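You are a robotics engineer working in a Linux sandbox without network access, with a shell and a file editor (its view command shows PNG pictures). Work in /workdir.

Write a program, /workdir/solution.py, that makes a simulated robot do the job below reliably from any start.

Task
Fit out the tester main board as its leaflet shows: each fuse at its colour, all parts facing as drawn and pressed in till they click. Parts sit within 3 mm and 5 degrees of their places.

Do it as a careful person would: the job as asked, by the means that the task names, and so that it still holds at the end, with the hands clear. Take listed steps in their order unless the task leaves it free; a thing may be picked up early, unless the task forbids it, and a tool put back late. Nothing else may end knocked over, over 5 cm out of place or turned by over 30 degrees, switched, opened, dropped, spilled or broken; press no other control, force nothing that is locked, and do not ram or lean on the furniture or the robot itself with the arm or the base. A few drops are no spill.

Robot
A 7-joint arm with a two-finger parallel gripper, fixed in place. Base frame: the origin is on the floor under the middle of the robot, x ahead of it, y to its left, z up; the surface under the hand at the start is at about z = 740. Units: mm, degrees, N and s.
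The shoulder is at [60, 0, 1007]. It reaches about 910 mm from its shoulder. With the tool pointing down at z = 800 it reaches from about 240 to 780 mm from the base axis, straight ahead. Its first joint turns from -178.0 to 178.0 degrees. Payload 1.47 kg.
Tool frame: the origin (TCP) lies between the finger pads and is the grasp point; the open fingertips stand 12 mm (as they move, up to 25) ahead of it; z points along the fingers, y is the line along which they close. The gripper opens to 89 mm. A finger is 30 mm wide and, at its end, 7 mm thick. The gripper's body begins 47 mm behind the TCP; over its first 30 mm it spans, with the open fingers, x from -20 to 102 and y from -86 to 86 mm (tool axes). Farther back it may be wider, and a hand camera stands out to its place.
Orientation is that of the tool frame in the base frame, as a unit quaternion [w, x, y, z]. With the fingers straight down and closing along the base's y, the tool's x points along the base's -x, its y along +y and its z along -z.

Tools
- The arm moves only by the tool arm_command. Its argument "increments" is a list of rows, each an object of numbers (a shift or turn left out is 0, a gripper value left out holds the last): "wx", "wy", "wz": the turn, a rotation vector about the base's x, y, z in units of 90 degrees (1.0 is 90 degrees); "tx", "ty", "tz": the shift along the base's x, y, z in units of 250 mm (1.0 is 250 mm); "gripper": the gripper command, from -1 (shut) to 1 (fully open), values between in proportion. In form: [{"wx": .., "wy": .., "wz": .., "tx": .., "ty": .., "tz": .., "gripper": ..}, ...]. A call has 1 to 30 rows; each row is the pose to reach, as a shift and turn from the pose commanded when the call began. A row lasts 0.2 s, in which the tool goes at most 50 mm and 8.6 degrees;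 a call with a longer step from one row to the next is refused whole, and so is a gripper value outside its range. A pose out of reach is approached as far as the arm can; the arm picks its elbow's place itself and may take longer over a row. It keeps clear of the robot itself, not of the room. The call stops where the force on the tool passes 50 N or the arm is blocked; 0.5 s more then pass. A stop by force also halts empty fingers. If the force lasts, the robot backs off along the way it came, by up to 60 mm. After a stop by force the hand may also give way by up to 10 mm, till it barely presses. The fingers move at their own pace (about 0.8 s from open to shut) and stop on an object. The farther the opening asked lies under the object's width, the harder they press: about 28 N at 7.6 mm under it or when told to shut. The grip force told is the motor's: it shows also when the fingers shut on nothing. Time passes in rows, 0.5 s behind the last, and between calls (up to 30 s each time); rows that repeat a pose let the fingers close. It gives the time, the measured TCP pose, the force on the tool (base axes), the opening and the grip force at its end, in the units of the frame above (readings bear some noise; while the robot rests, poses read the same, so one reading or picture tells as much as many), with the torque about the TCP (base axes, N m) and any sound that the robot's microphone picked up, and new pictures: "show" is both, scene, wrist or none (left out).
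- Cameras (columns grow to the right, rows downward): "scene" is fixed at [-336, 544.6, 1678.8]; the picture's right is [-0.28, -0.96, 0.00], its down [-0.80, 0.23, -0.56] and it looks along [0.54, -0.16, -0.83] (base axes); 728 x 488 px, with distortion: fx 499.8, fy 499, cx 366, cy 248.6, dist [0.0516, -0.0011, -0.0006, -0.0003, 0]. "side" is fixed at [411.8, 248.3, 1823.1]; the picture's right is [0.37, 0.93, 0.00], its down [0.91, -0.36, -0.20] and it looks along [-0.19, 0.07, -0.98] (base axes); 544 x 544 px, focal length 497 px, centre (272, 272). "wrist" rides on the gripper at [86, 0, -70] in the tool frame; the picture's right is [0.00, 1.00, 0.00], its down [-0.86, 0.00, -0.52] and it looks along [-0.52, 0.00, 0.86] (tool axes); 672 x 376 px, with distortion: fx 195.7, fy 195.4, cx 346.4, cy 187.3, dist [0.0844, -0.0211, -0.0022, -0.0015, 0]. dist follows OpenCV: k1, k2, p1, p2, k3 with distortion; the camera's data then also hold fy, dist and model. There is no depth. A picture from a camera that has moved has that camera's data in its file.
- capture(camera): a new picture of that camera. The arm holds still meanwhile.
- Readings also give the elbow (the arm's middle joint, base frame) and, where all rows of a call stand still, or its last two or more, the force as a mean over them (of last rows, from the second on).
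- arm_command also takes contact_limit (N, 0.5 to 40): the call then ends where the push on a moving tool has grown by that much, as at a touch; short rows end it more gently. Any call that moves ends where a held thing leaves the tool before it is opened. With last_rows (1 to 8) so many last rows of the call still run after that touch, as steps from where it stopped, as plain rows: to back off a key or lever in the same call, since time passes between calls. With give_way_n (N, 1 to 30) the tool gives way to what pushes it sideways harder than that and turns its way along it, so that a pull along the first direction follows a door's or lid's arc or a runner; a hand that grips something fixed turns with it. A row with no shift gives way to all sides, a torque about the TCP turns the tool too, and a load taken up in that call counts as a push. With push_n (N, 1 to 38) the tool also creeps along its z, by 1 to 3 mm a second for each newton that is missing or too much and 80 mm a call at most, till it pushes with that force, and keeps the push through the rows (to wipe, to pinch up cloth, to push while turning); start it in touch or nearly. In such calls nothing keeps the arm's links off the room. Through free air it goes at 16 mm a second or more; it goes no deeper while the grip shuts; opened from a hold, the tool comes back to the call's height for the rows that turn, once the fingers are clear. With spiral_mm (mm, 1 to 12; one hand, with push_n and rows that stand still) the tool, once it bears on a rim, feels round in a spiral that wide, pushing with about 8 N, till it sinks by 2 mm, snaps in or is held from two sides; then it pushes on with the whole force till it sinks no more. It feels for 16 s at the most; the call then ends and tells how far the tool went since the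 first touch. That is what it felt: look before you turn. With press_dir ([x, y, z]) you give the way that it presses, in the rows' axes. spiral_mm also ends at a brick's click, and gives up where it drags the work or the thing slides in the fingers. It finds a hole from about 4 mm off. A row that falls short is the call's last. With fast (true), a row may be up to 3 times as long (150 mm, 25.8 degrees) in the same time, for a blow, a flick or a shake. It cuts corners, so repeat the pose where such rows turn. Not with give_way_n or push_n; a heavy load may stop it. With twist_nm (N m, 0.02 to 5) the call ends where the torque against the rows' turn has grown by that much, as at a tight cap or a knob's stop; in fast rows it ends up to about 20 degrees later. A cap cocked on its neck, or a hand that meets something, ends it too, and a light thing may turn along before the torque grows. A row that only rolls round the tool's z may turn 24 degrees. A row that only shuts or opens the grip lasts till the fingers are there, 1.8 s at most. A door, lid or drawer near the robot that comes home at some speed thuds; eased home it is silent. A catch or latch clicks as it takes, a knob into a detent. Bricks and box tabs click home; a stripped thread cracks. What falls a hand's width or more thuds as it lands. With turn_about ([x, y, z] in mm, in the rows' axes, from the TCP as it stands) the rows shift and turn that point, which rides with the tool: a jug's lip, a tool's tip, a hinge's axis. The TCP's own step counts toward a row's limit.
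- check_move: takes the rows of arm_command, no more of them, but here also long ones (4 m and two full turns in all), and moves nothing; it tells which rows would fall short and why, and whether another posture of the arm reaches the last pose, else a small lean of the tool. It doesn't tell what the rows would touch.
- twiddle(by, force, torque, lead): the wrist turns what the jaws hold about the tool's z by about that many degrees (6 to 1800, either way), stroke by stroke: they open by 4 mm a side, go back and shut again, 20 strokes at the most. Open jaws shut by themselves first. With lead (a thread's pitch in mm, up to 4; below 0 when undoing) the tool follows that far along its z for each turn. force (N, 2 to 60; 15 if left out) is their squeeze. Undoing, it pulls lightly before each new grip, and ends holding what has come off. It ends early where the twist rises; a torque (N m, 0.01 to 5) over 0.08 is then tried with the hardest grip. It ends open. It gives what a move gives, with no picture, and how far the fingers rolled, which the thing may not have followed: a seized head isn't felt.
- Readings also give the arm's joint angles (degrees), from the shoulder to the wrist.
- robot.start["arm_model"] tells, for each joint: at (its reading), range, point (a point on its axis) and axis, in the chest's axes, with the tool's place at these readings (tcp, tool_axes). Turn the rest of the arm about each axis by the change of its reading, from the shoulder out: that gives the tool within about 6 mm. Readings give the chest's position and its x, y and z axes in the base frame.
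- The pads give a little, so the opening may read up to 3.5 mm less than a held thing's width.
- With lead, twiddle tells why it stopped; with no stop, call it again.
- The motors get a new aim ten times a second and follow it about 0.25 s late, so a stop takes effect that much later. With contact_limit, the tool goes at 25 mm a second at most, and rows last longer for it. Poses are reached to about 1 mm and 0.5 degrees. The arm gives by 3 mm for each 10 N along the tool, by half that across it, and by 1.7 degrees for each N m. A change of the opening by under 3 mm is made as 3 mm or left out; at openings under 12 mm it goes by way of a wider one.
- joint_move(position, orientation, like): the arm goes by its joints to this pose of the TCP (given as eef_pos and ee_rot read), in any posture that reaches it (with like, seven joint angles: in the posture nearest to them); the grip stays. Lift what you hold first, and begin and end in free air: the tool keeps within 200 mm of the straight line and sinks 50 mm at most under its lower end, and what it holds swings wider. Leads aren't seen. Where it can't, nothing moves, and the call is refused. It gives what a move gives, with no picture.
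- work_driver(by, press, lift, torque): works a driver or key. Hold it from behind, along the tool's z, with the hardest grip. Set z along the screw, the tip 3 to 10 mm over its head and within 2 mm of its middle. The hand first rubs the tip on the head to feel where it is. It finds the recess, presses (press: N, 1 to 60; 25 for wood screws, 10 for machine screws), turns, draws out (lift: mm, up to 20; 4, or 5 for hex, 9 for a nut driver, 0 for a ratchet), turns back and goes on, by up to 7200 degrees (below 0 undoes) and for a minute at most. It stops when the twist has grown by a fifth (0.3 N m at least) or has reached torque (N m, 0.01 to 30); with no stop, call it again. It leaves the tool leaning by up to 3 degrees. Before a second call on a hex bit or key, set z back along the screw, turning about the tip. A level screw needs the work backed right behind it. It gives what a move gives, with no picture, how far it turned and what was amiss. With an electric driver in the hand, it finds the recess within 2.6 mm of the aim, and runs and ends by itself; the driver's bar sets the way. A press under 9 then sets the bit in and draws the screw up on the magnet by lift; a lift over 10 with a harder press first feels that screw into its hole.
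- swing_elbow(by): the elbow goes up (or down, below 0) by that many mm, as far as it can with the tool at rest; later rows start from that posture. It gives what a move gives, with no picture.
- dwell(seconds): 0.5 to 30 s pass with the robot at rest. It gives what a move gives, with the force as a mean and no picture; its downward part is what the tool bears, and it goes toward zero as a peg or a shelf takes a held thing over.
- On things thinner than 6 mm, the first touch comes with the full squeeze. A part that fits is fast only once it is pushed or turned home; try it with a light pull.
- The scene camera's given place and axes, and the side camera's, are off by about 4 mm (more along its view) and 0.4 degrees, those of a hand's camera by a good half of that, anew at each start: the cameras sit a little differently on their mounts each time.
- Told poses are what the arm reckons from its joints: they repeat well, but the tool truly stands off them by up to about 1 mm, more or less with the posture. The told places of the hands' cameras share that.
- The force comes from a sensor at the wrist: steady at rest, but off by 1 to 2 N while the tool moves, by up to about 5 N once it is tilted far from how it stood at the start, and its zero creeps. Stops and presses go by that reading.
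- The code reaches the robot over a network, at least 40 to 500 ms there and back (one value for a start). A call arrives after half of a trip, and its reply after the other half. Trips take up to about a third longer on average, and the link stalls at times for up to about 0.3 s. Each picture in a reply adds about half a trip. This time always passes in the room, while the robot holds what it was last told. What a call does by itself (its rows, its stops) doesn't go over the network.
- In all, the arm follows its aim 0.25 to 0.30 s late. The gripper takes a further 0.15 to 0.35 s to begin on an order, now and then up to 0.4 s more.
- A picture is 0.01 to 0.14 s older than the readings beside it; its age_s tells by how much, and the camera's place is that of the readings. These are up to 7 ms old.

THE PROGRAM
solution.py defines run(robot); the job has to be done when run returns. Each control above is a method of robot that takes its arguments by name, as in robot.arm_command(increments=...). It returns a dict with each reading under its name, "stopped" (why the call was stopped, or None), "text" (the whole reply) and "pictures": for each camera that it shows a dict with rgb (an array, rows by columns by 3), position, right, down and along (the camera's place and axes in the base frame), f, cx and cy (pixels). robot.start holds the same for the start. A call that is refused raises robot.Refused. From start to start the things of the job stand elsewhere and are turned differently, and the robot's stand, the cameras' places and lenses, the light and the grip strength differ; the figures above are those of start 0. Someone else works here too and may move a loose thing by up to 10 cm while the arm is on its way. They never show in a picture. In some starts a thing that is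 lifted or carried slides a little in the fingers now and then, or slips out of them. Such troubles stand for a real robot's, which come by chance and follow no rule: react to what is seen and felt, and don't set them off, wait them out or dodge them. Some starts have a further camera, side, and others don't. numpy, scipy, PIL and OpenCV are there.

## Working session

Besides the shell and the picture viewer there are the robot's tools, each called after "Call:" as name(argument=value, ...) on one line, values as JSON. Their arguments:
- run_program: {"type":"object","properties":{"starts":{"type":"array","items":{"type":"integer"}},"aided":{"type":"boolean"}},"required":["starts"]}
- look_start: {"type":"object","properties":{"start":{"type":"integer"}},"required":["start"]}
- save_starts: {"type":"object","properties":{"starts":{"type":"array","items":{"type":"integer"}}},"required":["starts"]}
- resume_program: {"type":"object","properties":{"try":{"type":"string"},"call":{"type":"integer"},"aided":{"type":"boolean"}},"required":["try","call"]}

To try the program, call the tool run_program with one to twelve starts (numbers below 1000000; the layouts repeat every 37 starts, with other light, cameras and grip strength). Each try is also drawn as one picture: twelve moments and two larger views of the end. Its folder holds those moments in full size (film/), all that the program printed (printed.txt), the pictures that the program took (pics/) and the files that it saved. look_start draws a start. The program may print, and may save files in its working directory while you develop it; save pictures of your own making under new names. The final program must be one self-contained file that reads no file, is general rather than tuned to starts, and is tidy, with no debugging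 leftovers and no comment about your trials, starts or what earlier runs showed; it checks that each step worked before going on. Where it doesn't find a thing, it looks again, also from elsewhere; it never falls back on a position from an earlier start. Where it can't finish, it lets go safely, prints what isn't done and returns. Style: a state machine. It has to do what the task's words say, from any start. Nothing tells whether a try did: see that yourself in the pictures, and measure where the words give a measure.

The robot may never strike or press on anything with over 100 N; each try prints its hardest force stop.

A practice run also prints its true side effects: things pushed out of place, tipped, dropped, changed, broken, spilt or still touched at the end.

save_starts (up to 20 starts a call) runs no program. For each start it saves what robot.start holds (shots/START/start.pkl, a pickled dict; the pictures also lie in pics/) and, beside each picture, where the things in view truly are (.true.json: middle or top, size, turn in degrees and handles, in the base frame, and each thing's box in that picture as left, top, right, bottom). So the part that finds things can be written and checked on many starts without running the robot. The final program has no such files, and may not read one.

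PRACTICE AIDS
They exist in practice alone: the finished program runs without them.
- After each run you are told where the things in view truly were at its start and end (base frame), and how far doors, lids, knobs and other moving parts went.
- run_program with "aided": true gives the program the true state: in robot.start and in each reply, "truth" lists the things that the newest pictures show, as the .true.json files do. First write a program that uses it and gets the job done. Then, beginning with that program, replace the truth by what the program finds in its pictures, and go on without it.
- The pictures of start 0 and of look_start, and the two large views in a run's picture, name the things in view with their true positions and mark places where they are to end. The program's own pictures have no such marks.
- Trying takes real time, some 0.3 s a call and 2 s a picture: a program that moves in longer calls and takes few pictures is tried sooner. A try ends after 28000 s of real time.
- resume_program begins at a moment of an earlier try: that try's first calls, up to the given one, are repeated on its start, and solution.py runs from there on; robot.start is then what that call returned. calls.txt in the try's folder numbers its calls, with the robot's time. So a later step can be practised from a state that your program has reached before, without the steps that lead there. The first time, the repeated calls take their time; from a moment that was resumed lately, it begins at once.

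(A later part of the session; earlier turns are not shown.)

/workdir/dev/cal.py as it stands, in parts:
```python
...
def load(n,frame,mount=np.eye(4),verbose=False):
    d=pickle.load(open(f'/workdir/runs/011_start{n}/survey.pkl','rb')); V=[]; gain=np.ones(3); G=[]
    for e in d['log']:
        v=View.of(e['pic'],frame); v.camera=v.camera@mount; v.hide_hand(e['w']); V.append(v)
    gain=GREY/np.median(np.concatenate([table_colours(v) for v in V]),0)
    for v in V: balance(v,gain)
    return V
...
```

```bash
cd /workdir; cat src/30_view.py src/32_bench.py
```

```text
# ---------------------------------------------------------------- pictures

def finger_tip(width):
    """How far the fingertips stand ahead of the TCP at an opening."""
    return np.sqrt(55 ** 2 - (width / 2 - 8.9) ** 2) - 30


@lru_cache(None)
def finger_shape(width):
    tip, inner = finger_tip(width), width / 2
    pieces = (((-15.5, 15.5), (inner, inner + 7), (tip - 44, tip)),
              ((-10, 10), (inner, inner + 15), (tip - 44, tip - 9)),
              ((-16, 16), (inner, inner + 19), (tip - 58, tip - 42)),
              ((-16, 16), (10, inner + 10), (-65, tip - 58)),
              ((-7, 7), (inner, inner + 34), (-70, tip - 52)),
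              ((-7, 7), (inner, 59 + 0.3 * width), (-80, tip - 61)))
    return Shape(*[box("black", x, side * np.array(y), z) for x, y, z in pieces for side in (-1, 1)])


PALM = Shape(box("white", (-27, 27), (-53, 53), (-80, -47)),
             box("white", (-38, 38), (-53, 53), (-160, -80)),
             box("black", (-57, -38), (-18, 18), (-122, -82)),
             box("black", (38, 85), (-15, 15), (-125, -92)),
             box("black", (78, 110), (-17, 17), (-102, -63)),
             box("white", (-38, 38), (-58, 38), (-180, -160)),
             box("white", (-40, 40), (-40, 40), (-250, -180)))
LENS = pose([[0, -0.856, -0.517], [1, 0, 0], [0, -0.517, 0.856]], (85.5, 0, -70.35))


def distort(xy, lens):
    k1, k2, p1, p2 = lens[:4]
    x, y = xy[..., 0], xy[..., 1]
    r = x * x + y * y
    k = 1 + np.minimum(r, 3.5) * (k1 + np.minimum(r, 3.5) * k2)
    return np.stack([x * k + 2 * p1 * x * y + p2 * (r + 2 * x * x),
                     y * k + p1 * (r + 2 * y * y) + 2 * p2 * x * y], -1)


@lru_cache(None)
def pixel_rays(size, focal, centre, lens):
    """The ray of every pixel in the camera's frame, scaled to depth 1."""
    xy = goal = (np.dstack(np.indices(size)[::-1]) - centre) / focal
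    for _ in range(8 * any(lens)):
        xy = xy + 0.9 * (goal - distort(xy, lens))
    return np.dstack([xy, np.ones(size)]).astype(np.float32)


class View:
    """A picture, the camera that took it, and the pixels that are of no use."""

    def __init__(self, rgb, camera, focal, centre, lens=(0, 0, 0, 0)):
        self.rgb, self.camera, self.focal, self.centre, self.lens = rgb, camera, focal, centre, lens
        self.size = rgb.shape[:2]
        self.blind = np.zeros(self.size, np.uint8)

    @classmethod
    def of(cls, picture, frame):
        u, _, v = np.linalg.svd(np.transpose([picture["right"], picture["down"], picture["along"]]))
        return cls(picture["rgb"].astype(np.float32), frame @ pose(u @ v, picture["position"]),
                   (picture["f"], picture.get("fy", picture["f"])), (picture["cx"], picture["cy"]),
                   tuple(picture.get("dist", (0, 0, 0, 0))))

    @property
    def eye(self):
        return self.camera[:3, 3]

    @property
    def rays(self):
        return pixel_rays(self.size, self.focal, self.centre, self.lens)

    def pixels(self, local):
        xy = np.clip(local[..., :2] / np.maximum(local[..., 2:], 1e-3), -3, 3)
        return ((distort(xy, self.lens) if any(self.lens) else xy) * self.focal + self.centre).astype(np.float32)

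    def local(self, points):
        return (points - self.eye) @ self.camera[:3, :3]

    def project(self, points):
        return self.pixels(self.local(points))

    def spots(self, points):
        """Row and column of each point, and whether the picture shows that pixel."""
        at = np.rint(self.project(points)[..., ::-1]).astype(int)
        inside = np.clip(at, 0, np.subtract(self.size, 1))
        spot = inside[..., 0], inside[..., 1]
        return spot, (at == inside).all(-1) & (self.blind[spot] == 0)

    def hide_hand(self, width):
        """Marks the hand's own pixels as blind."""
        for corners in apply(inv(LENS), finger_shape(round(width)).corners):
            cv2.fillConvexPoly(self.blind, cv2.convexHull(self.pixels(corners).astype(np.int32)), 1)
        self.blind[int(self.centre[1] + 0.72 * self.focal[1]):] = 1
        self.blind = cv2.dilate(self.blind, np.ones((5, 5), np.uint8))

    def patch(self, point, radius, scale):
        """The picture round a point, as a plain camera aimed at it would see it."""
        way = unit(point - self.eye)
        right = unit(np.cross(self.camera[:3, 1], way))
        camera = pose(np.transpose([right, np.cross(way, right), way]), self.eye)
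        half, focal = int(radius * scale), scale * norm(point - self.eye)
        xy = (np.dstack(np.indices((2 * half, 2 * half))[::-1]) - half) / focal
        rays = np.dstack([xy, np.ones(xy.shape[:2])]).astype(np.float32)
        at = self.pixels(rays @ (camera[:3, :3].T @ self.camera[:3, :3]))
        blind = cv2.remap(self.blind, at, None, cv2.INTER_NEAREST, borderValue=1)
        rgb = cv2.remap(self.rgb, at, None, cv2.INTER_CUBIC, borderMode=cv2.BORDER_REPLICATE)
        return Patch(rgb, camera, focal, blind, rays, norm(at[half, half + 1] - at[half, half]) * scale)

    def draw(self, bodies):
        """Depth and paint at every pixel of bodies that are given as (shape, pose)."""
        depth, paint = np.full(self.size, 1e4, np.float32), np.zeros(self.size, np.uint8)
        for shape, T in bodies:
            camera = (inv(T) @ self.camera).astype(np.float32)
            local = self.local(apply(T, shape.corners))
            at = self.pixels(local)
            near = local[..., 2].min(1) < 0.5 * norm(shape.high - shape.low, axis=1)
            first = np.where(near[:, None], 0, np.maximum(at.min(1) - 4, 0)).astype(int)
            last = np.where(near[:, None], 9999, np.maximum(at.max(1) + 5, 0)).astype(int)
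            for i in np.flatnonzero((last > 0).all(1) & (first < self.size[::-1]).all(1)):
                window = np.s_[first[i, 1]:last[i, 1], first[i, 0]:last[i, 0]]
                reach = cut(shape.low[i], shape.high[i], camera[:3, 3], self.rays[window] @ camera[:3, :3].T)[0]
                nearer = reach < depth[window]
                depth[window][nearer], paint[window][nearer] = reach[nearer], shape.paint[i]
        return depth, paint

    def evidence(self, bodies):
        """Depth of the known bodies, and at each pixel how much each paint beats theirs."""
        depth, paint = self.draw(bodies)
        likely = likelihoods(self.rgb)
        known = np.take_along_axis(likely, paint[..., None], 2)
        return depth, np.clip(likely - known, -3, 3) * (self.blind == 0)[..., None]

    def edges(self, shape, T, step, reach, depth=None):
        """Matches the shape's visible edges with the picture's, up to `reach` pixels away.

        Gives the points, how their misses grow as they move, the misses and their weights.
        """
        points, along, owner = shape.wire(step)
        keep = shape.sharp[owner] & self.spots(apply(T, points))[1]
        points, along, owner = points[keep], along[keep], owner[keep]
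        eye = apply(inv(T), self.eye[None])[0]
        across = np.cross(unit(points - eye), along)
        (a, box_a, face_a), (b, box_b, face_b) = (
            shape.cast(eye, points + side * unit(across) - eye) for side in (-0.3, 0.3))
        gap = 2 / norm(points - eye, axis=1)
        a, b = np.minimum(a, 9), np.minimum(b, 9)
        keep = (norm(across, axis=1) > 0.25) & (np.minimum(a, b) > 1 - gap)
        keep &= (box_a == owner) & (a < 9) | (box_b == owner) & (b < 9)
        keep &= (shape.paint[box_a] != shape.paint[box_b]) | (face_a != face_b) | (abs(a - b) > 2 * gap)
        if depth is not None:
            placed = apply(T, points)
            keep &= self.local(placed)[:, 2] < depth[self.spots(placed)[0]] + 2
        points, along = apply(T, points[keep]), along[keep] @ T[:3, :3].T
        if not len(points):
            return points, points, points[:, 0], points[:, 0]
        at = self.project(points)
        slope = self.project(points[:, None] + np.eye(3)) - at[:, None]
        tangent = unit((along[:, None] @ slope)[:, 0])
        normal = tangent[:, ::-1] * [1, -1]
        offsets = np.arange(-reach - 1, reach + 1.01, 0.5)
        line = at[:, None] + normal[:, None] * offsets[:, None]
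        profile = sum(cv2.remap(self.rgb, (line + side * tangent[:, None]).astype(np.float32), None,
                                cv2.INTER_CUBIC, borderMode=cv2.BORDER_REPLICATE) for side in (-1, 0, 1)) / 3
        steep = norm(profile[:, 2:] - profile[:, :-2], axis=2)
        before, here, after, offsets = steep[:, :-2], steep[:, 1:-1], steep[:, 2:], offsets[2:-2]
        merit = here * (here >= np.maximum(before, after)) * np.exp(-(offsets / reach) ** 2)
        best = np.arange(len(at)), merit.argmax(1)
        shift = 0.25 * (before - after)[best] / np.minimum((before + after - 2 * here)[best], -1e-6)
        weight = np.minimum(here[best] / 25, 1) * (merit[best] > 3)
        return points, (slope @ normal[..., None])[..., 0], offsets[best[1]] + np.clip(shift, -1, 1), weight


class Patch(View):
    """A small undistorted cut-out of a view; `sharpness` is the view's own pixels per mm there."""

    def __init__(self, rgb, camera, focal, blind, rays, sharpness):
        super().__init__(rgb, camera, (focal, focal), (len(rgb) // 2,) * 2)
        self.blind, self.own_rays, self.sharpness = blind, rays, sharpness
        self.blind[[0, -1]] = self.blind[:, [0, -1]] = 1
        self.depth = self.gain = None

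    @property
    def rays(self):
        return self.own_rays

    def match(self, shape, poses, step):
        """For each pose, the evidence for the shape's colours and the area shown, in square mm."""
        points, normals, paints = shape.skin(step)
        relative = inv(self.camera) @ poses
        way = unit(-(relative[:, None, :3, 3] @ relative[:, :3, :3])[:, 0] - shape.middle)
        area = np.maximum(way @ normals.T, 0) * shape.exposure(step)[(way @ shape.DIRECTIONS.T).argmax(1)]
        x, y, z = relative[:, :3].swapaxes(0, 1).astype(np.float32) @ np.c_[points, np.ones(len(points))].T.astype(np.float32)
        size, zoom = len(self.rgb), np.float32(self.focal[0]) / z
        column, row = (np.clip(v * zoom + (size // 2 + 0.5), 0, size - 1).astype(np.int32) for v in (x, y))
        spot = row * size + column
        area *= z < self.depth.take(spot) + 1.5
        return (area * self.gain.take(spot * len(PAINTS) + paints)).sum(1), area.sum(1)

    def against(self, bodies):
        """Sets the known bodies that a shape is to be told from."""
        self.depth, self.gain = self.evidence(bodies)
        self.depth[self.blind > 0] = 0
        return self


def robust_solve(rows, misses, weights, scale, prior, pull=0):
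    """Least squares that discounts misses well over `scale`; `prior` holds each unknown near `pull`."""
    x = np.zeros(rows.shape[1])
    for _ in range(4):
        weighted = rows.T * (weights / (1 + ((misses - rows @ x) / scale) ** 2))
        x = np.linalg.solve(weighted @ rows + np.diag(prior), weighted @ misses + prior * pull)
    return x


def twist_rows(points, slopes, pivot):
    """How misses grow with a shift, and with a turn about the pivot."""
    return np.c_[slopes, np.radians(np.cross(points - pivot, slopes))]


# ---------------------------------------------------------------- finding the board

def from_above(view, xs, ys, z):
    """The picture laid out on a level plane, with rows along x."""
    at = view.project(grid(xs, ys, [z])).reshape(len(xs), len(ys), 2)
    shown = cv2.remap(1 - view.blind, at, None, cv2.INTER_NEAREST)
    return cv2.remap(view.rgb, at, None, cv2.INTER_LINEAR) * shown[..., None]


def spot_board(views, height):
    """A rough pose of the green board between its pink foams, or None; views are in the base frame."""
    ticks, near = np.arange(-960, 961, 8.0), np.arange(-320, 321, 8.0)
    green = pink = np.float32(0)
    for view in views:
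        r, g, b = np.moveaxis(from_above(view, ticks, ticks, height) + 8, 2, 0)
        green = green + (g > 1.15 * np.maximum(r, b))
        pink = pink + ((r > 1.22 * g) & (b > 0.85 * g) & (r > 1.15 * b))
    best, found = 400, None
    for yaw in range(-180, 180, 3):
        R = about(Z, yaw)
        x, y = abs(grid(near, near) @ R[:2, :2]).T.reshape(2, len(near), -1)
        board = 1.5 * ((x < 140) & (y < 84)) - 0.5 * ((x < 165) & (y < 109))
        foams = 1.0 * ((abs(x - 238) < 52) & (y < 90)) - ((x < 175) & (y < 90))
        fits = [cv2.filter2D(np.minimum(seen, 2), -1, mask.astype(np.float32))
                for seen, mask in ((green, board), (pink, foams))]
        score = (fits[0] + fits[1]) * (np.minimum(*fits) > 100)
        score *= np.add.outer(ticks * R[0, 1], ticks * R[1, 1]) > 0
        i, j = np.unravel_index(score.argmax(), score.shape)
        if score[i, j] > best:
            best, found = score[i, j], pose(R, (ticks[i], ticks[j], height))
    return found


def table_colours(view):
    """The picture's colours at places where there is mostly bare table."""
    points = grid(np.arange(-400, 400, 8), np.arange(-175, 220, 8), [TABLE])
    x, y = abs(points[:, 0]), points[:, 1]
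    spot, shown = view.spots(points[(x > 335) | (y < -100) & (x < 185) | (y < -155) | (y > 125) & (x > 240)])
    return view.rgb[spot][shown]


def balance(view, gain):
    """Takes out the camera's colour cast with `gain`, then evens out the exposure."""
    colours = table_colours(view) * gain
    greys = colours[norm(tones(colours)[:, 1:], axis=1) < 0.1].mean(1)
    view.rgb *= gain * (np.clip(GREY / np.median(greys), 0.8, 1.25) if len(greys) > 60 else 1)


def climb(score, poses, spread, pivot, rounds=9, brood=24):
    """Improves each pose by random changes that shrink from `spread`; gives poses and scores."""
    rng = np.random.default_rng(0)
    for i in range(rounds):
        change = rng.normal(size=(len(poses), brood, 6)) * spread * 0.75 ** i
        change *= rng.random(change.shape) < 0.6
        change[:, 0] = 0
        tries = nudged(poses[:, None], change, pivot)
        scores = score(tries.reshape(-1, 4, 4)).reshape(-1, brood)
        poses = tries[np.arange(len(tries)), scores.argmax(1)]
    return poses, scores.max(1)


def nearest_views(views, point, count):
    showing = [view for view in views if view.spots(point)[1]]
    return sorted(showing, key=lambda view: norm(view.eye - point))[:count]


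def slide_to_fit(views, shape, T, spread):
    """Shifts and turns a large thing on the table until its colours match."""
    patches = [view.patch(T[:3, 3], 0.75 * shape.size.max() + 30, 0.7).against([(BENCH, np.eye(4))])
               for view in nearest_views(views, T[:3, 3], 6)]
    poses, scores = climb(lambda poses: sum(patch.match(shape, poses, 7)[0] for patch in patches),
                          np.array([T] * 3), np.array([spread, spread, 0, 0, 0, spread / 3]), shape.middle, 12)
    return poses[scores.argmax()]


def calibrate(views, board):
    """Fits the board's pose and the camera's seat on the hand to the board's edges in many views."""
    views = [view for view in views if view.spots(board[:3, 3])[1]]
    told, mount = [view.camera for view in views], np.eye(4)
    errors = np.zeros((len(views), 6))
    for reach in (6, 5, 4, 3, 3, 2, 2):
        rows, misses, weights = [], [], []
        for i, view in enumerate(views):
            view.camera = nudged(told[i] @ mount, errors[i])
            points, slopes, miss, weight = view.edges(BOARD, board, 5, reach)
            row = np.zeros((len(points), 2 + len(views), 6))
            row[:, 0] = twist_rows(points, slopes, board[:3, 3])
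            row[:, 1] = -twist_rows(view.local(points), slopes @ view.camera[:3, :3], 0)
            row[:, 2 + i] = -twist_rows(points, slopes, view.eye)
            rows.append(row.reshape(len(points), row.shape[1] * 6))
            misses.append(miss)
            weights.append(weight)
        rows, misses, weights = map(np.concatenate, (rows, misses, weights))
        prior = np.r_[0.01, 0.01, 0.01, 1e7, 1e7, 0.01, [0.01] * 6, [20, 20, 20, 300, 300, 300] * len(views)]
        x = robust_solve(rows, misses, weights, reach / 4, prior, np.r_[[0] * 12, -errors.ravel()])
        board, mount = nudged(board, x[:6]), mount @ nudged(np.eye(4), x[6:12])
        errors += x[12:].reshape(-1, 6)
    for view, camera in zip(views, told):
        view.camera = camera
    return board, mount, weights @ (abs(misses) < 0.7) / weights.sum(), errors
```

```bash
cd /workdir; cat src/34_parts.py src/40_arm.py; cat dev/build.py dev/cal.py dev/det.py dev/collect.py dev/crops.py dev/dimfit.py
```

```text
# ---------------------------------------------------------------- finding the parts

HALF_TURN = pose(about(Z, 180))
FACES = turn([0 * X, 90 * X, -90 * X, 180 * X, 90 * Y, -90 * Y])


class Part:
    """A part that has been seen: `fit` tells how well its colours match, `lead` how surely it faces so."""

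    def __init__(self, kind, T, score=0.0, fit=0.0, lead=0.0):
        self.kind, self.pose, self.score, self.fit, self.lead = kind, T, score, fit, lead
        self.seat = None

    @property
    def shape(self):
        return self.kind.shape

    @property
    def middle(self):
        return apply(self.pose, self.shape.middle[None])[0]


def evidence_for(shape, patches, poses, step, floor=TABLE):
    """The evidence for poses, less a penalty for reaching under the floor, and the area shown."""
    score, area = np.sum([patch.match(shape, poses, step) for patch in patches], axis=0) / len(patches)
    lowest = (poses[:, 2, :3] @ shape.corners.reshape(-1, 3).T).min(1) + poses[:, 2, 3]
    return score - 60 * np.maximum(floor - 1 - lowest, 0), area


def distinct(poses, scores, count, angle):
    """The best poses that differ from one another."""
    chosen = []
    for i in np.argsort(-scores)[:600]:
        if len(chosen) < count and np.all((angle_between(poses[chosen], poses[i]) > angle)
                                          | (norm(poses[chosen, :3, 3] - poses[i, :3, 3], axis=1) > 9)):
            chosen.append(i)
    return poses[chosen]


def align_edges(shape, patches, T, reaches=(3, 2, 2)):
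    """Moves a pose till the shape's edges lie on the pictures'; also gives the share that then do."""
    for reach in reaches:
        found = [patch.edges(shape, T, 1.5, reach, patch.depth) for patch in patches]
        points, slopes, misses, weights = map(np.concatenate, zip(*found))
        rows = twist_rows(points, slopes, apply(T, shape.middle[None]))
        change = robust_solve(rows, misses, weights, reach / 3, np.array([3, 3, 3, 0.3, 0.3, 0.3]))
        T = nudged(T, change, shape.middle)
    return T, weights @ np.exp(-(misses - rows @ change) ** 2) / (len(weights) + 10)


def judge(kind, patches, poses):
    """Refines each pose, and each one turned back to front, and gives the best as a part."""
    shape = kind.shape
    if not kind.reversible:
        poses = np.concatenate([poses, poses @ HALF_TURN])
    poses, scores = climb(lambda tries: evidence_for(shape, patches, tries, 2.5)[0], poses,
                          np.array([1.2, 1.2, 1.2, 4, 4, 4]), shape.middle, 6, 16)
    poses, edges = map(np.array, zip(*[align_edges(shape, patches, T) for T in distinct(poses, scores, 4, 15)]))
    scores, areas = evidence_for(shape, patches, poses, 1.2)
    scores = scores + EDGE_WORTH * edges * areas
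    best = scores.argmax()
    apart = angle_between(poses, poses[best])
    if kind.reversible:
        apart = np.minimum(apart, angle_between(poses @ HALF_TURN, poses[best]))
    part = Part(kind, poses[best], scores[best], scores[best] / (areas[best] + 50), scores[best] - scores[apart > 30].max(initial=0))
    part.edges, part.area = edges[best], areas[best]
    return part


EDGE_WORTH = 1.5


def search(kind, patches, point):
    """The best fit of a kind of part near a point, however it may lie."""
    shape, rng = kind.shape, np.random.default_rng(1)
    level = (about(Z, np.arange(0, 360, 12))[:, None] @ FACES).reshape(-1, 3, 3)
    R = np.concatenate([np.tile(level, (5, 1, 1)), Rotation.random(1800, random_state=1).as_matrix()])
    poses = pose(R, point + rng.normal(size=(len(R), 3)) * 3 - R @ shape.corners[0].mean(0))

    def score(tries):
        return evidence_for(shape, patches[:4], tries, 4.5)[0]

    poses, scores = climb(score, distinct(poses, score(poses), 40, 25), np.array([4, 4, 4, 12, 12, 12]), shape.middle, 7, 16)
    return judge(kind, patches, distinct(poses, scores, 4, 25))


class Scene:
    """What is known to stand on the bench."""

    def __init__(self, fixed):
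        self.fixed, self.parts = fixed, []

    def bodies(self, without=None):
        return self.fixed + [(part.shape, part.pose) for part in self.parts if part is not without]

    def patches(self, views, point, without=None):
        """Cut-outs round a point from the nearest views that show it, each from another side."""
        chosen = []
        for view in nearest_views(views, point, 10):
            if len(chosen) < 6 and all(unit(view.eye - point) @ unit(other.eye - point) < 0.98 for other in chosen):
                chosen.append(view)
        return [view.patch(point, 42, 1.5).against(self.bodies(without)) for view in chosen]

    def votes(self, views, points, paints):
        """How far the views agree that each point has each paint, where nothing known has it."""
        total, count = np.zeros((len(points), len(paints))), np.ones((len(points), 1))
        for view in views:
            spot, shown = view.spots(points)
            if shown.any():
                depth, gain = view.evidence(self.bodies())
                gain = cv2.GaussianBlur(np.maximum(gain[..., paints], 0), (0, 0), 2).reshape(*view.size, -1)
                weight = (shown & (view.local(points)[:, 2] < depth[spot])) * (200 / norm(points - view.eye, axis=1)) ** 2
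                total += weight[:, None] * np.sqrt(gain[spot] / 3)
                count += weight[:, None]
        return total / count

    def missing(self, kind):
        return len(kind.seats) - sum(part.kind is kind for part in self.parts)

    def discover(self, views, low, high):
        """Adds the parts that the views show between two corners of the bench."""
        paints = sorted({kind.paint for kind in KINDS if self.missing(kind) > 0})
        points = grid(np.arange(low[0], high[0], 5), np.arange(low[1], high[1], 5), np.arange(TABLE + 4, 36, 5))
        votes = self.votes(views, points, paints)
        while votes.max() > 0.25:
            i, j = np.unravel_index(votes.argmax(), votes.shape)
            vote = votes[i, j]
            patches = self.patches(views, points[i])
            votes[norm(points - points[i], axis=1) < 16, j] = 0
            if not patches or np.median([p.gain[60:67, 60:67, paints[j]].clip(0).mean() for p in patches]) < 0.3:
                continue
            alike = [PAINT["red"], PAINT["maroon"]] if paints[j] in (PAINT["red"], PAINT["maroon"]) else [paints[j]]
            part = max((search(kind, patches, points[i]) for kind in KINDS if kind.paint in alike), key=lambda part: part.score)
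            part.vote = vote
            if part.fit > 0.5:
                self.parts.append(part)
                votes[(abs(apply(inv(part.pose), points) - part.shape.middle) < part.shape.size / 2 + 5).all(1)] = 0


# ---------------------------------------------------------------- the arm

class Kinematics:
    """Forward and inverse kinematics for many postures at once, in any one frame."""

    def __init__(self, start, base):
        model = start["arm_model"]
        chest = base @ pose(np.array(start["chest axes"]).T, start["chest position"])
        self.zero, self.limits = np.array(model["at"]), np.array(model["range"])
        self.points = apply(chest, np.array(model["point"]))
        self.axes = unit(np.array(model["axis"]) @ chest[:3, :3].T)
        self.tool = chest @ pose(np.array(model["tool_axes"]).T, model["tcp"])
        self.chest, self.shoulder = chest, self.points[0]

    def forward(self, q):
        """Tool poses, and a point on each joint's axis and its direction."""
        R = turn((q - self.zero)[..., None] * self.axes)
        links = pose(R, self.points - (R @ self.points[:, :, None])[..., 0])
        for i in range(1, 7):
            links[:, i] = links[:, i - 1] @ links[:, i]
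        points = apply(links, self.points[:, None])[:, :, 0]
        return links[:, 6] @ self.tool, points, (links[..., :3, :3] @ self.axes[:, :, None])[..., 0]

    def strain(self, q):
        """How awkward postures are, and the slope of that."""
        weight = np.array([0, 0, 1 / 60, 0, 1 / 110, 0, 1 / 250]) ** 2
        over = (q - np.clip(q, self.limits[:, 0] + 25, self.limits[:, 1] - 25)) / 15
        return (weight * q * q + over ** 2).sum(1), 2 * weight * q + over / 7.5

    def solve(self, goal, q, steps=30, relax=True):
        """Postures that reach the goals, starting from q, and whether each does."""
        for left in range(steps, -1, -1):
            tool, points, axes = self.forward(q)
            spin = rotvec(goal[..., :3, :3] @ tool[:, :3, :3].swapaxes(1, 2))
            error = np.c_[(goal[..., :3, 3] - tool[:, :3, 3]) / 300, np.radians(spin)]
            if left == 0:
                return q, norm(error, axis=1) < 2e-3
            Jt = np.concatenate([np.cross(axes, tool[:, None, :3, 3] - points) / 300, axes], 2)
            J = Jt.swapaxes(1, 2)
            ease = np.clip(-150 * self.strain(q)[1], -10, 10) * (relax and left > 6)
            ease = np.radians(ease)[..., None]
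            step = ease + Jt @ np.linalg.solve(J @ Jt + 1e-3 * np.eye(6), error[..., None] - J @ ease)
            step = np.degrees(step[..., 0])
            step /= np.maximum(1, abs(step).max(1, keepdims=True) / 25)
            q = np.clip(q + step, self.limits[:, 0] + 5, self.limits[:, 1] - 5)

    def postures(self, goals):
        """Several postures for each goal, and their strain (infinite where one fails)."""
        seeds = np.array([[swing, 0, -swing, 90, twist, 60, roll] for roll in (-110, 0, 110)
                          for swing, twist in ((0, 0), (-25, 50), (25, -50))], float)
        wrist = (goals[:, :3, 3] - 200 * goals[:, :3, 2] - self.shoulder) @ self.chest[:3, :3]
        q = np.tile(seeds, (len(goals), 1, 1))
        q[..., 0] += np.degrees(np.arctan2(wrist[:, 1], wrist[:, 0]))[:, None]
        q, ok = self.solve(np.repeat(goals, len(seeds), 0), q.reshape(-1, 7))
        strain = np.where(ok, self.strain(q)[0], np.inf)
        return q.reshape(len(goals), -1, 7), strain.reshape(len(goals), -1)

import glob,sys,os
os.chdir('/workdir')
s=''.join(open(f).read() for f in sorted(glob.glob('src/*.py'))).rstrip()+'\n'
open('dev/sol.py','w').write(s)
if '-f' in sys.argv: open('solution.py','w').write(s)
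from sol import *
import pickle,time,sys,glob,json
np.set_printoptions(precision=2,suppress=True,linewidth=170)
STARTS=(0,1,2,4,6,9,10,12,13,20,21,24)
def load(n,frame,mount=np.eye(4),verbose=False):
    d=pickle.load(open(f'/workdir/runs/011_start{n}/survey.pkl','rb')); V=[]; gain=np.ones(3); G=[]
    for e in d['log']:
        v=View.of(e['pic'],frame); v.camera=v.camera@mount; v.hide_hand(e['w']); V.append(v)
    gain=GREY/np.median(np.concatenate([table_colours(v) for v in V]),0)
    for v in V: balance(v,gain)
    return V
def truth(n):
    return list({tuple(t['centre']):t for f in glob.glob(f'/workdir/shots/{n}/pics/*.true.json') for t in json.load(open(f))['things']}.values())
if __name__=='__main__':
    out={}
    for n in STARTS:
        t=time.time(); s=pickle.load(open(f'../shots/{n}/start.pkl','rb'))
        B=spot_board([View.of(p,np.eye(4)) for p in s['pictures'].values()],754); t1=time.time()
        V=load(n,inv(B),verbose=n in (0,20)); T=slide_to_fit(V,BOARD,np.eye(4),10); t2=time.time()
        T2,mount,q,err=calibrate(V,T); B2=B@T2
        print(n,T[:3,3],T2[:3,3]-T[:3,3],B2[:3,3],rotvec(B2[:3,:3]),'m',mount[:3,3],rotvec(mount[:3,:3]),round(q,2),len(err),err.std(0),np.diff([t,t1,t2,time.time()]))
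        out[n]=(B2,mount)
    pickle.dump(out,open('cal.pkl','wb'))
from cal import *
from crops import sheet
C=pickle.load(open('/workdir/dev/cal.pkl','rb'))
def setup(n):
    B,m=C[n]; V=load(n,inv(B),m); fixed=[(BENCH,np.eye(4)),(BOARD,np.eye(4)),(LEAFLET,LEAFLET_POSE)]
    for S,p in FOAMS:
        T=slide_to_fit(V,S,pose(p=p),14); fixed.append((S,T))
    return B,V,Scene(fixed)
def overlay(p,shape,T,k=2):
    im=cv2.resize((255*(p.rgb.clip(0,255)/255)**.75).astype(np.uint8),None,fx=k,fy=k,interpolation=cv2.INTER_CUBIC)
    sh=shape.sharp.copy(); shape.sharp[:]=True; P=p.edges(shape,T,1.5,2,p.depth)[0]; shape.sharp[:]=sh
    for q in p.project(P): cv2.circle(im,tuple(np.round(((q+.5)*k-.5)*16).astype(int)),9,(255,0,255),-1,cv2.LINE_AA,4)
    return im
def compare(part,B,tr):
    T=B@part.pose; c=apply(T,part.shape.middle[None])[0]; key=part.kind.name.split()
    ts=[t for t in tr if all(k in t['name'] for k in key)]
    if not ts: return None
    t=min(ts,key=lambda t:norm(c-t['centre'])); yaw=np.degrees(np.arctan2(T[1,0],T[0,0])); tilt=np.degrees(np.arccos(T[2,2])); per=180 if part.kind.reversible else 360
    return t,c-t['centre'],(yaw-t['yaw']+per/2)%per-per/2,tilt-t['tilt'],T[2,0]
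def report(sc,B,n,only_bad=False):
    tr=truth(n); used=[]
    for part in sc.parts:
        r=compare(part,B,tr); s=''; bad=False
        if r:
            t,d,dy,dt,xz=r; bad=norm(d)>2.5 or abs(dt)>5 or abs(dy)>5 and abs(xz)<.9; s=f"d {d.round(1)} yaw {dy:.0f} tilt {dt:.0f}/{t['tilt']} xz {xz:.1f}"+(' BAD' if bad else '')
            if norm(d)<12: used.append(t)
        part.bad=bad
        if bad or not r or not only_bad: print(f' {n} {part.kind.name:14s} {part.middle.round().astype(int)} vote {getattr(part,"vote",0):.2f} fit {part.fit:.2f} e {part.edges:.2f} a {part.area:.0f} lead {part.lead:.0f}',s)
    for t in tr:
        if t not in used: print(f' {n} MISSED',t['name'],apply(inv(B),np.array([t['centre']]))[0].round(),t['tilt'])
if __name__=='__main__':
    for n in map(int,sys.argv[2:]):
        t=time.time(); B,V,sc=setup(n); t1=time.time(); sc.discover(V,(-400,-195),(405,215)); print(n,'time',round(t1-t,1),round(time.time()-t1,1))
        report(sc,B,n,sys.argv[1]=='b')
        pickle.dump([(KINDS.index(p.kind),p.pose,p.bad,p.fit) for p in sc.parts],open(f'/tmp/det{n}.pkl','wb'))
        ims=[]
        for part in sc.parts: ims+=[overlay(p,part.shape,part.pose)[26:226,26:226] for p in (sc.patches(V,part.middle,part)*2)[:2]]
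        sheet(ims,8,f'/tmp/det{n}.png')
from ph2 import *
from loc0 import locate
CAM=np.array([85.5,0,-70.35])
def views():
    out=[]
    R0=Rz(-90)@DOWN
    for y,xs in ((-120,range(-360,361,120)),(30,range(360,-361,-120))):
        for i,x in enumerate(xs): out.append(((x,y,205),(20 if i%2 else -20),25))
    out+=[((-60,0,165),90,0),((-60,-130,200),0,45),((60,-130,200),0,45),((60,0,165),-90,0),((0,40,170),0,0)]
    return [pose(Rz(yaw)@Rx(lean)@R0,np.array(e)-Rz(yaw)@Rx(lean)@R0@CAM) for e,yaw,lean in out]
def run(robot):
    b=locate(robot.start['pictures'].values())
    a=A(robot,[b[1],b[2],754,b[3]]); log=[]
    for T in views():
        T=a.B@T
        for i in range(20):
            q,c=a.k.postures(T)
            if c.min()<2.5 and q[0][c.argmin()][3]<165: break
            d=unit((T[:3,3]-[60,0,0])*[1,1,0]); T[:3,3]+=d*(15 if np.linalg.norm(T[:2,3]-[60,0])<450 else -15)
        q,c=q[0],c[0]; c=c+(abs(q-a.last['joint angles']).max(1)/200)**2; q4=Rotation.from_matrix(T[:3,:3]).as_quat()
        try: a.last=robot.joint_move(position=T[:3,3].tolist(),orientation=[float(q4[3]),*map(float,q4[:3])],like=q[c.argmin()].tolist())
        except robot.Refused as e: print('refused',len(log),q[c.argmin()],str(e)[:60]); continue
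        if a.last['stopped'] or abs(a.last['joint angles']-q[c.argmin()]).max()>8: print(len(log),a.last['stopped'],q[c.argmin()],a.last['joint angles'])
        r=robot.capture(camera='wrist'); log.append(dict(T=T,p=a.last['eef_pos'],q=a.last['ee_rot'],w=a.last['grip_width'],pic=r['pictures']['wrist'],keys=list(r)))
    pickle.dump(dict(board=b,log=log),open('survey.pkl','wb'))
from geo import *
import glob
def crop(c,P,half=32,size=420):
    """virtual pinhole view aimed at P, z up"""
    d=np.array(P,float)-c['position']; r=np.linalg.norm(d); d/=r
    x=np.cross(d,[0,0,1.]); 
    x=x/np.linalg.norm(x) if np.linalg.norm(x)>.15 else -c['right']+d*(c['right']@d)
    x/=np.linalg.norm(x); y=np.cross(d,x)
    v=dict(position=c['position'],right=x,down=y,along=d,f=size/2*r/half,cx=size/2-.5,cy=size/2-.5)
    g=np.stack(np.meshgrid(np.arange(size),np.arange(size)),-1).reshape(-1,2)
    D_=np.c_[(g-v['cx'])/v['f'],np.ones(len(g))]@Rc(v)
    uv=proj(c,c['position']+D_*100).reshape(size,size,2).astype(np.float32)
    v['rgb']=cv2.remap(c['rgb'],uv[...,0],uv[...,1],cv2.INTER_CUBIC)
    return v
def sheet(ims,n,path):
    ims=list(ims)
    while len(ims)%n: ims.append(np.zeros_like(ims[0]))
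    cv2.imwrite(path,np.vstack([np.hstack(ims[i:i+n]) for i in range(0,len(ims),n)])[...,::-1])
if __name__=='__main__':
    f=sorted(glob.glob('../runs/005_start0/pics/*wrist.png'))[1:]
    Ps=[[226,291,754],[114,381,751],[177,355,747],[20,424,744]]
    ims=[crop(load_cam(x),Ps[i//6],30,400)['rgb'] for i,x in enumerate(f)]
    sheet(ims[:12],3,'/tmp/a.png'); sheet(ims[12:],3,'/tmp/b.png')
from cal import *
def dimfit(build,g,items,reaches,planar=False,step=2,prior=.5,scale=None):
    """items: list of [views, pose, depths]; fits dims g and the poses"""
    keys=list(g); g0=np.array([g[k] for k in keys],float); x=g0.copy()
    for it,reach in enumerate(reaches):
        S=build(dict(zip(keys,x))); D=[build(dict(zip(keys,x+e*.01))) for e in np.eye(len(x))]
        dl=np.array([(d.low-S.low)*100 for d in D]); dh=np.array([(d.high-S.high)*100 for d in D])
        R=[];M=[];W=[]
        for i,(views,T) in enumerate(items):
            for v in views:
                p,s,m,w=v.edges(S,T,step,reach,getattr(v,'depth',None))
                if not len(p): continue
                q=apply(inv(T),p); f=(q[:,None]-S.low)/(S.high-S.low)
                on=((abs(f)<1e-4)|(abs(f-1)<1e-4)).sum(2)*((f>-1e-4)&(f<1+1e-4)).all(2)*S.sharp; o=on.argmax(1); f=f[np.arange(len(o)),o]
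                row=np.zeros((len(p),len(x)+6*len(items)))
                row[:,:len(x)]=((dl[:,o]*(1-f)+dh[:,o]*f)*(s@T[:3,:3])).sum(2).T
                row[:,len(x)+6*i:len(x)+6*i+6]=twist_rows(p,s,T[:3,3]); R.append(row);M.append(m);W.append(w)
        R,M,W=map(np.concatenate,(R,M,W))
        pr=np.r_[np.full(len(x),prior if it else 1e5),([.01,.01,1e7,1e7,1e7,.01] if planar else [.01]*6)*len(items)]
        d=robust_solve(R,M,W,reach/4,pr,np.r_[g0-x,[0]*6*len(items)]); x=x+d[:len(x)]
        for i,item in enumerate(items): item[1]=nudged(item[1],d[len(x)+6*i:][:6])
    print({k:round(float(a),2) for k,a in zip(keys,x)},'inl',round(W@(abs(M)<.7)/W.sum(),2),len(M))
    return dict(zip(keys,x))
```

View /workdir/start0/pics/000_scene.png

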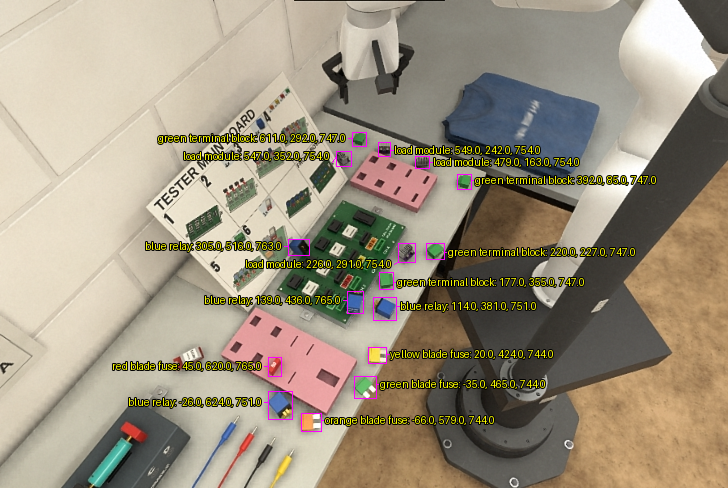

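```bash
cd /workdir; cat dev/ph2.py dev/logsheet.py dev/t6.py dev/t5.py; ls runs; ls runs/010_start0 runs/010_start0/pics | head -70; python3 -c "
import pickle
s=pickle.load(open('shots/0/start.pkl','rb'));print(s.keys());print(s['text'][:1500]); print(s['arm_model'])"
```

```text
from kin import *
import pickle
np.set_printoptions(precision=1,suppress=True,linewidth=170)
def tip(w): return 12+np.sqrt(55**2-(w/2-8.9)**2)-42.04
def gcmd(w): return float(np.clip(w/44.4-1,-1,1))
DOWN=np.diag([-1.,1,-1])
STD=('time','mean force','eef_pos','ee_rot','contact_force','torque','grip_width','grasp_force','joint angles','elbow','chest position','chest axes')
def tool_of(r): q=r['ee_rot']; return pose(Rotation.from_quat([*q[1:],q[0]]).as_matrix(),r['eef_pos'])
class A:
    def __init__(s,robot,board):
        s.r=robot; s.k=Kinematics(robot.start); s.last=robot.start; s.T=tool_of(s.last); s.B=pose(Rz(board[3]),board[:3]); s.log=[]
    def show(s,tag):
        r=s.last; ex=[l for l in r['text'].split('\n') if l.split(':')[0] not in STD and not l.startswith('joints allow') and 'picture' not in l]
        print(tag,(inv(s.B)@tool_of(r))[:3,3],'F',s.B[:3,:3].T@r['contact_force'],'w',r['grip_width'],'t',r['time'],np.array(r['joint angles']).round().astype(int),ex)
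    def line(s,T=None,grip=None,step=45,hold=0,**kw):
        T=s.T if T is None else T
        d=T[:3,3]-s.T[:3,3]; w=rotvec(T[:3,:3]@s.T[:3,:3].T); n=int(max(1,np.ceil(np.linalg.norm(d)/step),np.ceil(np.linalg.norm(w)/8)))
        rows=[dict(zip(('tx','ty','tz','wx','wy','wz'),map(float,np.r_[d/250,w/90]*min(i+1,n)/n)),**({} if grip is None else {'gripper':grip})) for i in range(n+hold)]
        s.last=s.r.arm_command(increments=rows,**kw); m=tool_of(s.last)
        s.T=m if s.last['stopped'] or 'push_n' in kw or np.linalg.norm(m[:3,3]-T[:3,3])>8 else T
        if s.last['stopped']: print('STOP',s.last['stopped'])
    def shot(s,tag):
        r=s.r.capture(camera='wrist')
        s.log.append(dict(tag=tag,p=s.last['eef_pos'],q=s.last['ee_rot'],w=s.last['grip_width'],pic=r['pictures']['wrist'])); pickle.dump(s.log,open('log.pkl','wb'))
    def jm(s,T):
        q,c=s.k.postures(T); q,c=q[0],c[0]; c=c+(abs(q-s.last['joint angles']).max(1)/200)**2
        for i in np.argsort(c):
            if not np.isfinite(c[i]): break
            q4=Rotation.from_matrix(T[:3,:3]).as_quat()
            try: s.last=s.r.joint_move(position=T[:3,3].tolist(),orientation=[float(q4[3]),*map(float,q4[:3])],like=q[i].tolist())
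            except s.r.Refused as e: print('refused',q[i],e); continue
            print('jm',q[i],np.array(s.last['joint angles'])-q[i],tool_of(s.last)[:3,3]-T[:3,3],s.last['time'],s.last['stopped']); s.T=tool_of(s.last); return
        raise SystemExit('no way')
    def hover(s,T,h=110,grip=None):
        if s.T[2,3]<T[2,3]+h: s.line(lifted(s.T,T[2,3]+h-s.T[2,3]))
        s.jm(lifted(T,h)); s.line(lifted(T,40),grip=grip)
def grasp(lean,cam,w,corner):
    """lean: angle of the hand from the part's +z toward +y; cam=+1: camera on the +y side; corner=(y,z): where the middle of the tip lies"""
    R=Rx(-lean)@(Rz(-90*cam)@DOWN)
    return pose(R,np.array([0,*corner])-R[:,2]*tip(w))
def low(T,w): return min((T@[x,0,tip(w),1])[2] for x in (-16,16))
import sys,pickle,numpy as np,cv2
log=pickle.load(open(sys.argv[1],'rb'))
ims=[]
for e in log:
    im=cv2.resize(e['pic']['rgb'][130:340,226:466],None,fx=1.1,fy=1.1,interpolation=cv2.INTER_CUBIC); im=(255*(im/255.)**.75).astype(np.uint8).copy(); cv2.putText(im,e['tag'],(3,14),0,.5,(255,0,255),1); ims.append(im)
n=6
while len(ims)%n: ims.append(np.zeros_like(ims[0]))
cv2.imwrite('/tmp/a.png',np.vstack([np.hstack(ims[i:i+n]) for i in range(0,len(ims),n)])[...,::-1])
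from det import *
ims=[]; ups={1:[],6:[],0:[]}
for n in STARTS:
    B,m=C[n]; tr=truth(n); V=None
    for k,T,bad,fit in pickle.load(open(f'/tmp/det{n}.pkl','rb')):
        if k not in ups: continue
        p=Part(KINDS[k],T); t,d,dy,dt,xz=compare(p,B,tr)
        if norm(d)>3 or abs(dt)>15: continue
        if abs(dy)>150: T=T@HALF_TURN
        ups[k].append(['+x','-x','+y','-y','+z','-z'][abs(T[2,:3]).argmax()*2+int(T[2,abs(T[2,:3]).argmax()]<0)])
        if k==6 and T[2,1]<.7:
            V=V or load(n,inv(B),m); c=p.middle
            best=sorted([v for v in nearest_views(V,c,8)],key=lambda v:unit(v.eye-c)@T[:3,1])[:2]
            for v in best:
                q=v.patch(c,28,3.5); im=(255*(q.rgb.clip(0,255)/255)**.75).astype(np.uint8); cv2.putText(im,f'{n} {-unit(v.eye-c)@T[:3,1]:.2f}',(3,14),0,.5,(255,0,255)); ims.append(im)
import collections
for k in ups: print(k,collections.Counter(ups[k]))
sheet(ims[:32],8,'/tmp/a.png')
from det import *
log=pickle.load(open('../runs/007_start11/log.pkl','rb'))
B=pose(about(Z,-45.14),(258.5,498.7,753.9)); m=nudged(np.eye(4),(-.67,.64,-8.2,.08,.05,.16)); V=[]
for e in log[17:22]:
    v=View.of(e['pic'],inv(B)); v.camera=v.camera@m; v.hide_hand(89); V.append(v)
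ims=[]
for z in (8,10,12,14,16,18,20,22):
    A=np.array([from_above(v,np.arange(-275,-235,.2),np.arange(-80,-152,-.2),z) for v in V]); A[A.sum(-1)==0]=np.nan
    im=np.nan_to_num(np.nanmean(A,0)).transpose(1,0,2).clip(0,255).astype(np.uint8).copy(); cv2.putText(im,str(z),(3,14),0,.5,(0,0,255))
    for x in range(0,200,25):
        for y in range(0,360,25): cv2.circle(im,(x,y),1,(0,0,255),-1)
    ims.append(im)
top=np.hstack(ims)
I=pickle.load(open('/tmp/items.pkl','rb')); ims=[]
for T,pa in I[6][:32]:
    p=pa[0]; ims.append(cv2.resize((255*(p.rgb.clip(0,255)/255)**.75).astype(np.uint8)[15:-15,15:-15],(100,100)))
ims+=[ims[0]*0]*(32-len(ims))
cv2.imwrite('/tmp/a.png',np.vstack([top,np.hstack(ims[:16]),np.hstack(ims[16:])])[...,::-1])
002_start1
004_start0
005_start0
006_start8
007_start11
008_start0
009_start0
010_start0
011_start0
011_start1
011_start10
011_start12
011_start13
011_start2
011_start20
011_start21
011_start24
011_start4
011_start6
011_start9
runs/010_start0:
calls.txt
film
film.png
log.pkl
pics
printed.txt
solution.py

runs/010_start0/pics:
000_scene.json
000_scene.png
000_side.json
000_side.png
000_wrist.json
000_wrist.png
005_wrist.json
005_wrist.png
009_wrist.json
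009_wrist.png
016_wrist.json
016_wrist.png
020_wrist.json
020_wrist.png
026_wrist.json
026_wrist.png
030_wrist.json
030_wrist.png
036_wrist.json
036_wrist.png
039_wrist.json
039_wrist.png
042_wrist.json
042_wrist.png
048_wrist.json
048_wrist.png
052_wrist.json
052_wrist.png
059_wrist.json
059_wrist.png
063_wrist.json
063_wrist.png
069_wrist.json
069_wrist.png
073_wrist.json
073_wrist.png
079_wrist.json
079_wrist.png
082_wrist.json
082_wrist.png
085_wrist.json
085_wrist.png
091_wrist.json
091_wrist.png
095_wrist.json
095_wrist.png
101_wrist.json
101_wrist.png
103_wrist.json
103_wrist.png
107_wrist.json
107_wrist.png
dict_keys(['stopped', 'text', 'time', 'eef_pos', 'ee_rot', 'contact_force', 'torque', 'grip_width', 'grasp_force', 'joint angles', 'elbow', 'chest position', 'chest axes', 'pictures', 'arm_model'])
time: 0.0
eef_pos: [427.3, 320.4, 1049.4]
ee_rot: [0.0, 0.0, 1.0, 0.0]
contact_force: [0.0, 0.0, 0.0]
torque: [0.0, 0.0, 0.0]
grip_width: 88.8
grasp_force: 0.0
joint angles: [39.0, 1.5, 2.0, 101.7, 0.0, 76.8, -138.9]
elbow: [104.9, 38.9, 1299.1]
chest position: [0.1, 0.1, 1007.0]
chest axes: [[1.0, 0.0, 0.0], [0.0, 1.0, 0.0], [0.0, 0.0, 1.0]]
{'at': [39.05, 1.47, 2.03, 101.69, -0.04, 76.82, -138.92], 'range': [[-175.0, 175.0], [-116.0, 118.0], [-175.0, 175.0], [-3.0, 181.0], [-175.0, 175.0], [-95.0, 178.0], [-175.0, 175.0]], 'point': [[60.0, 0.0, 0.0], [60.0, 0.0, 0.0], [65.8, 4.7, 292.9], [105.4, 39.2, 291.6], [370.1, 269.9, 289.1], [370.1, 269.9, 289.1], [427.4, 319.9, 192.1]], 'axis': [[0.0, 0.0, 1.0], [-0.63, 0.7766, 0.0], [0.0199, 0.0161, 0.9997], [-0.6571, 0.7538, 0.0009], [0.7339, 0.64, -0.2276], [-0.6572, 0.7537, 0.0003], [0.0001, 0.0005, -1.0]], 'slides': [False, False, False, False, False, False, False], 'tcp': [427.4, 320.0, 42.3], 'tool_axes': [[-1.0, 0.0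, -0.0001], [0.0, 1.0, 0.0005], [0.0001, 0.0005, -1.0]]}
```

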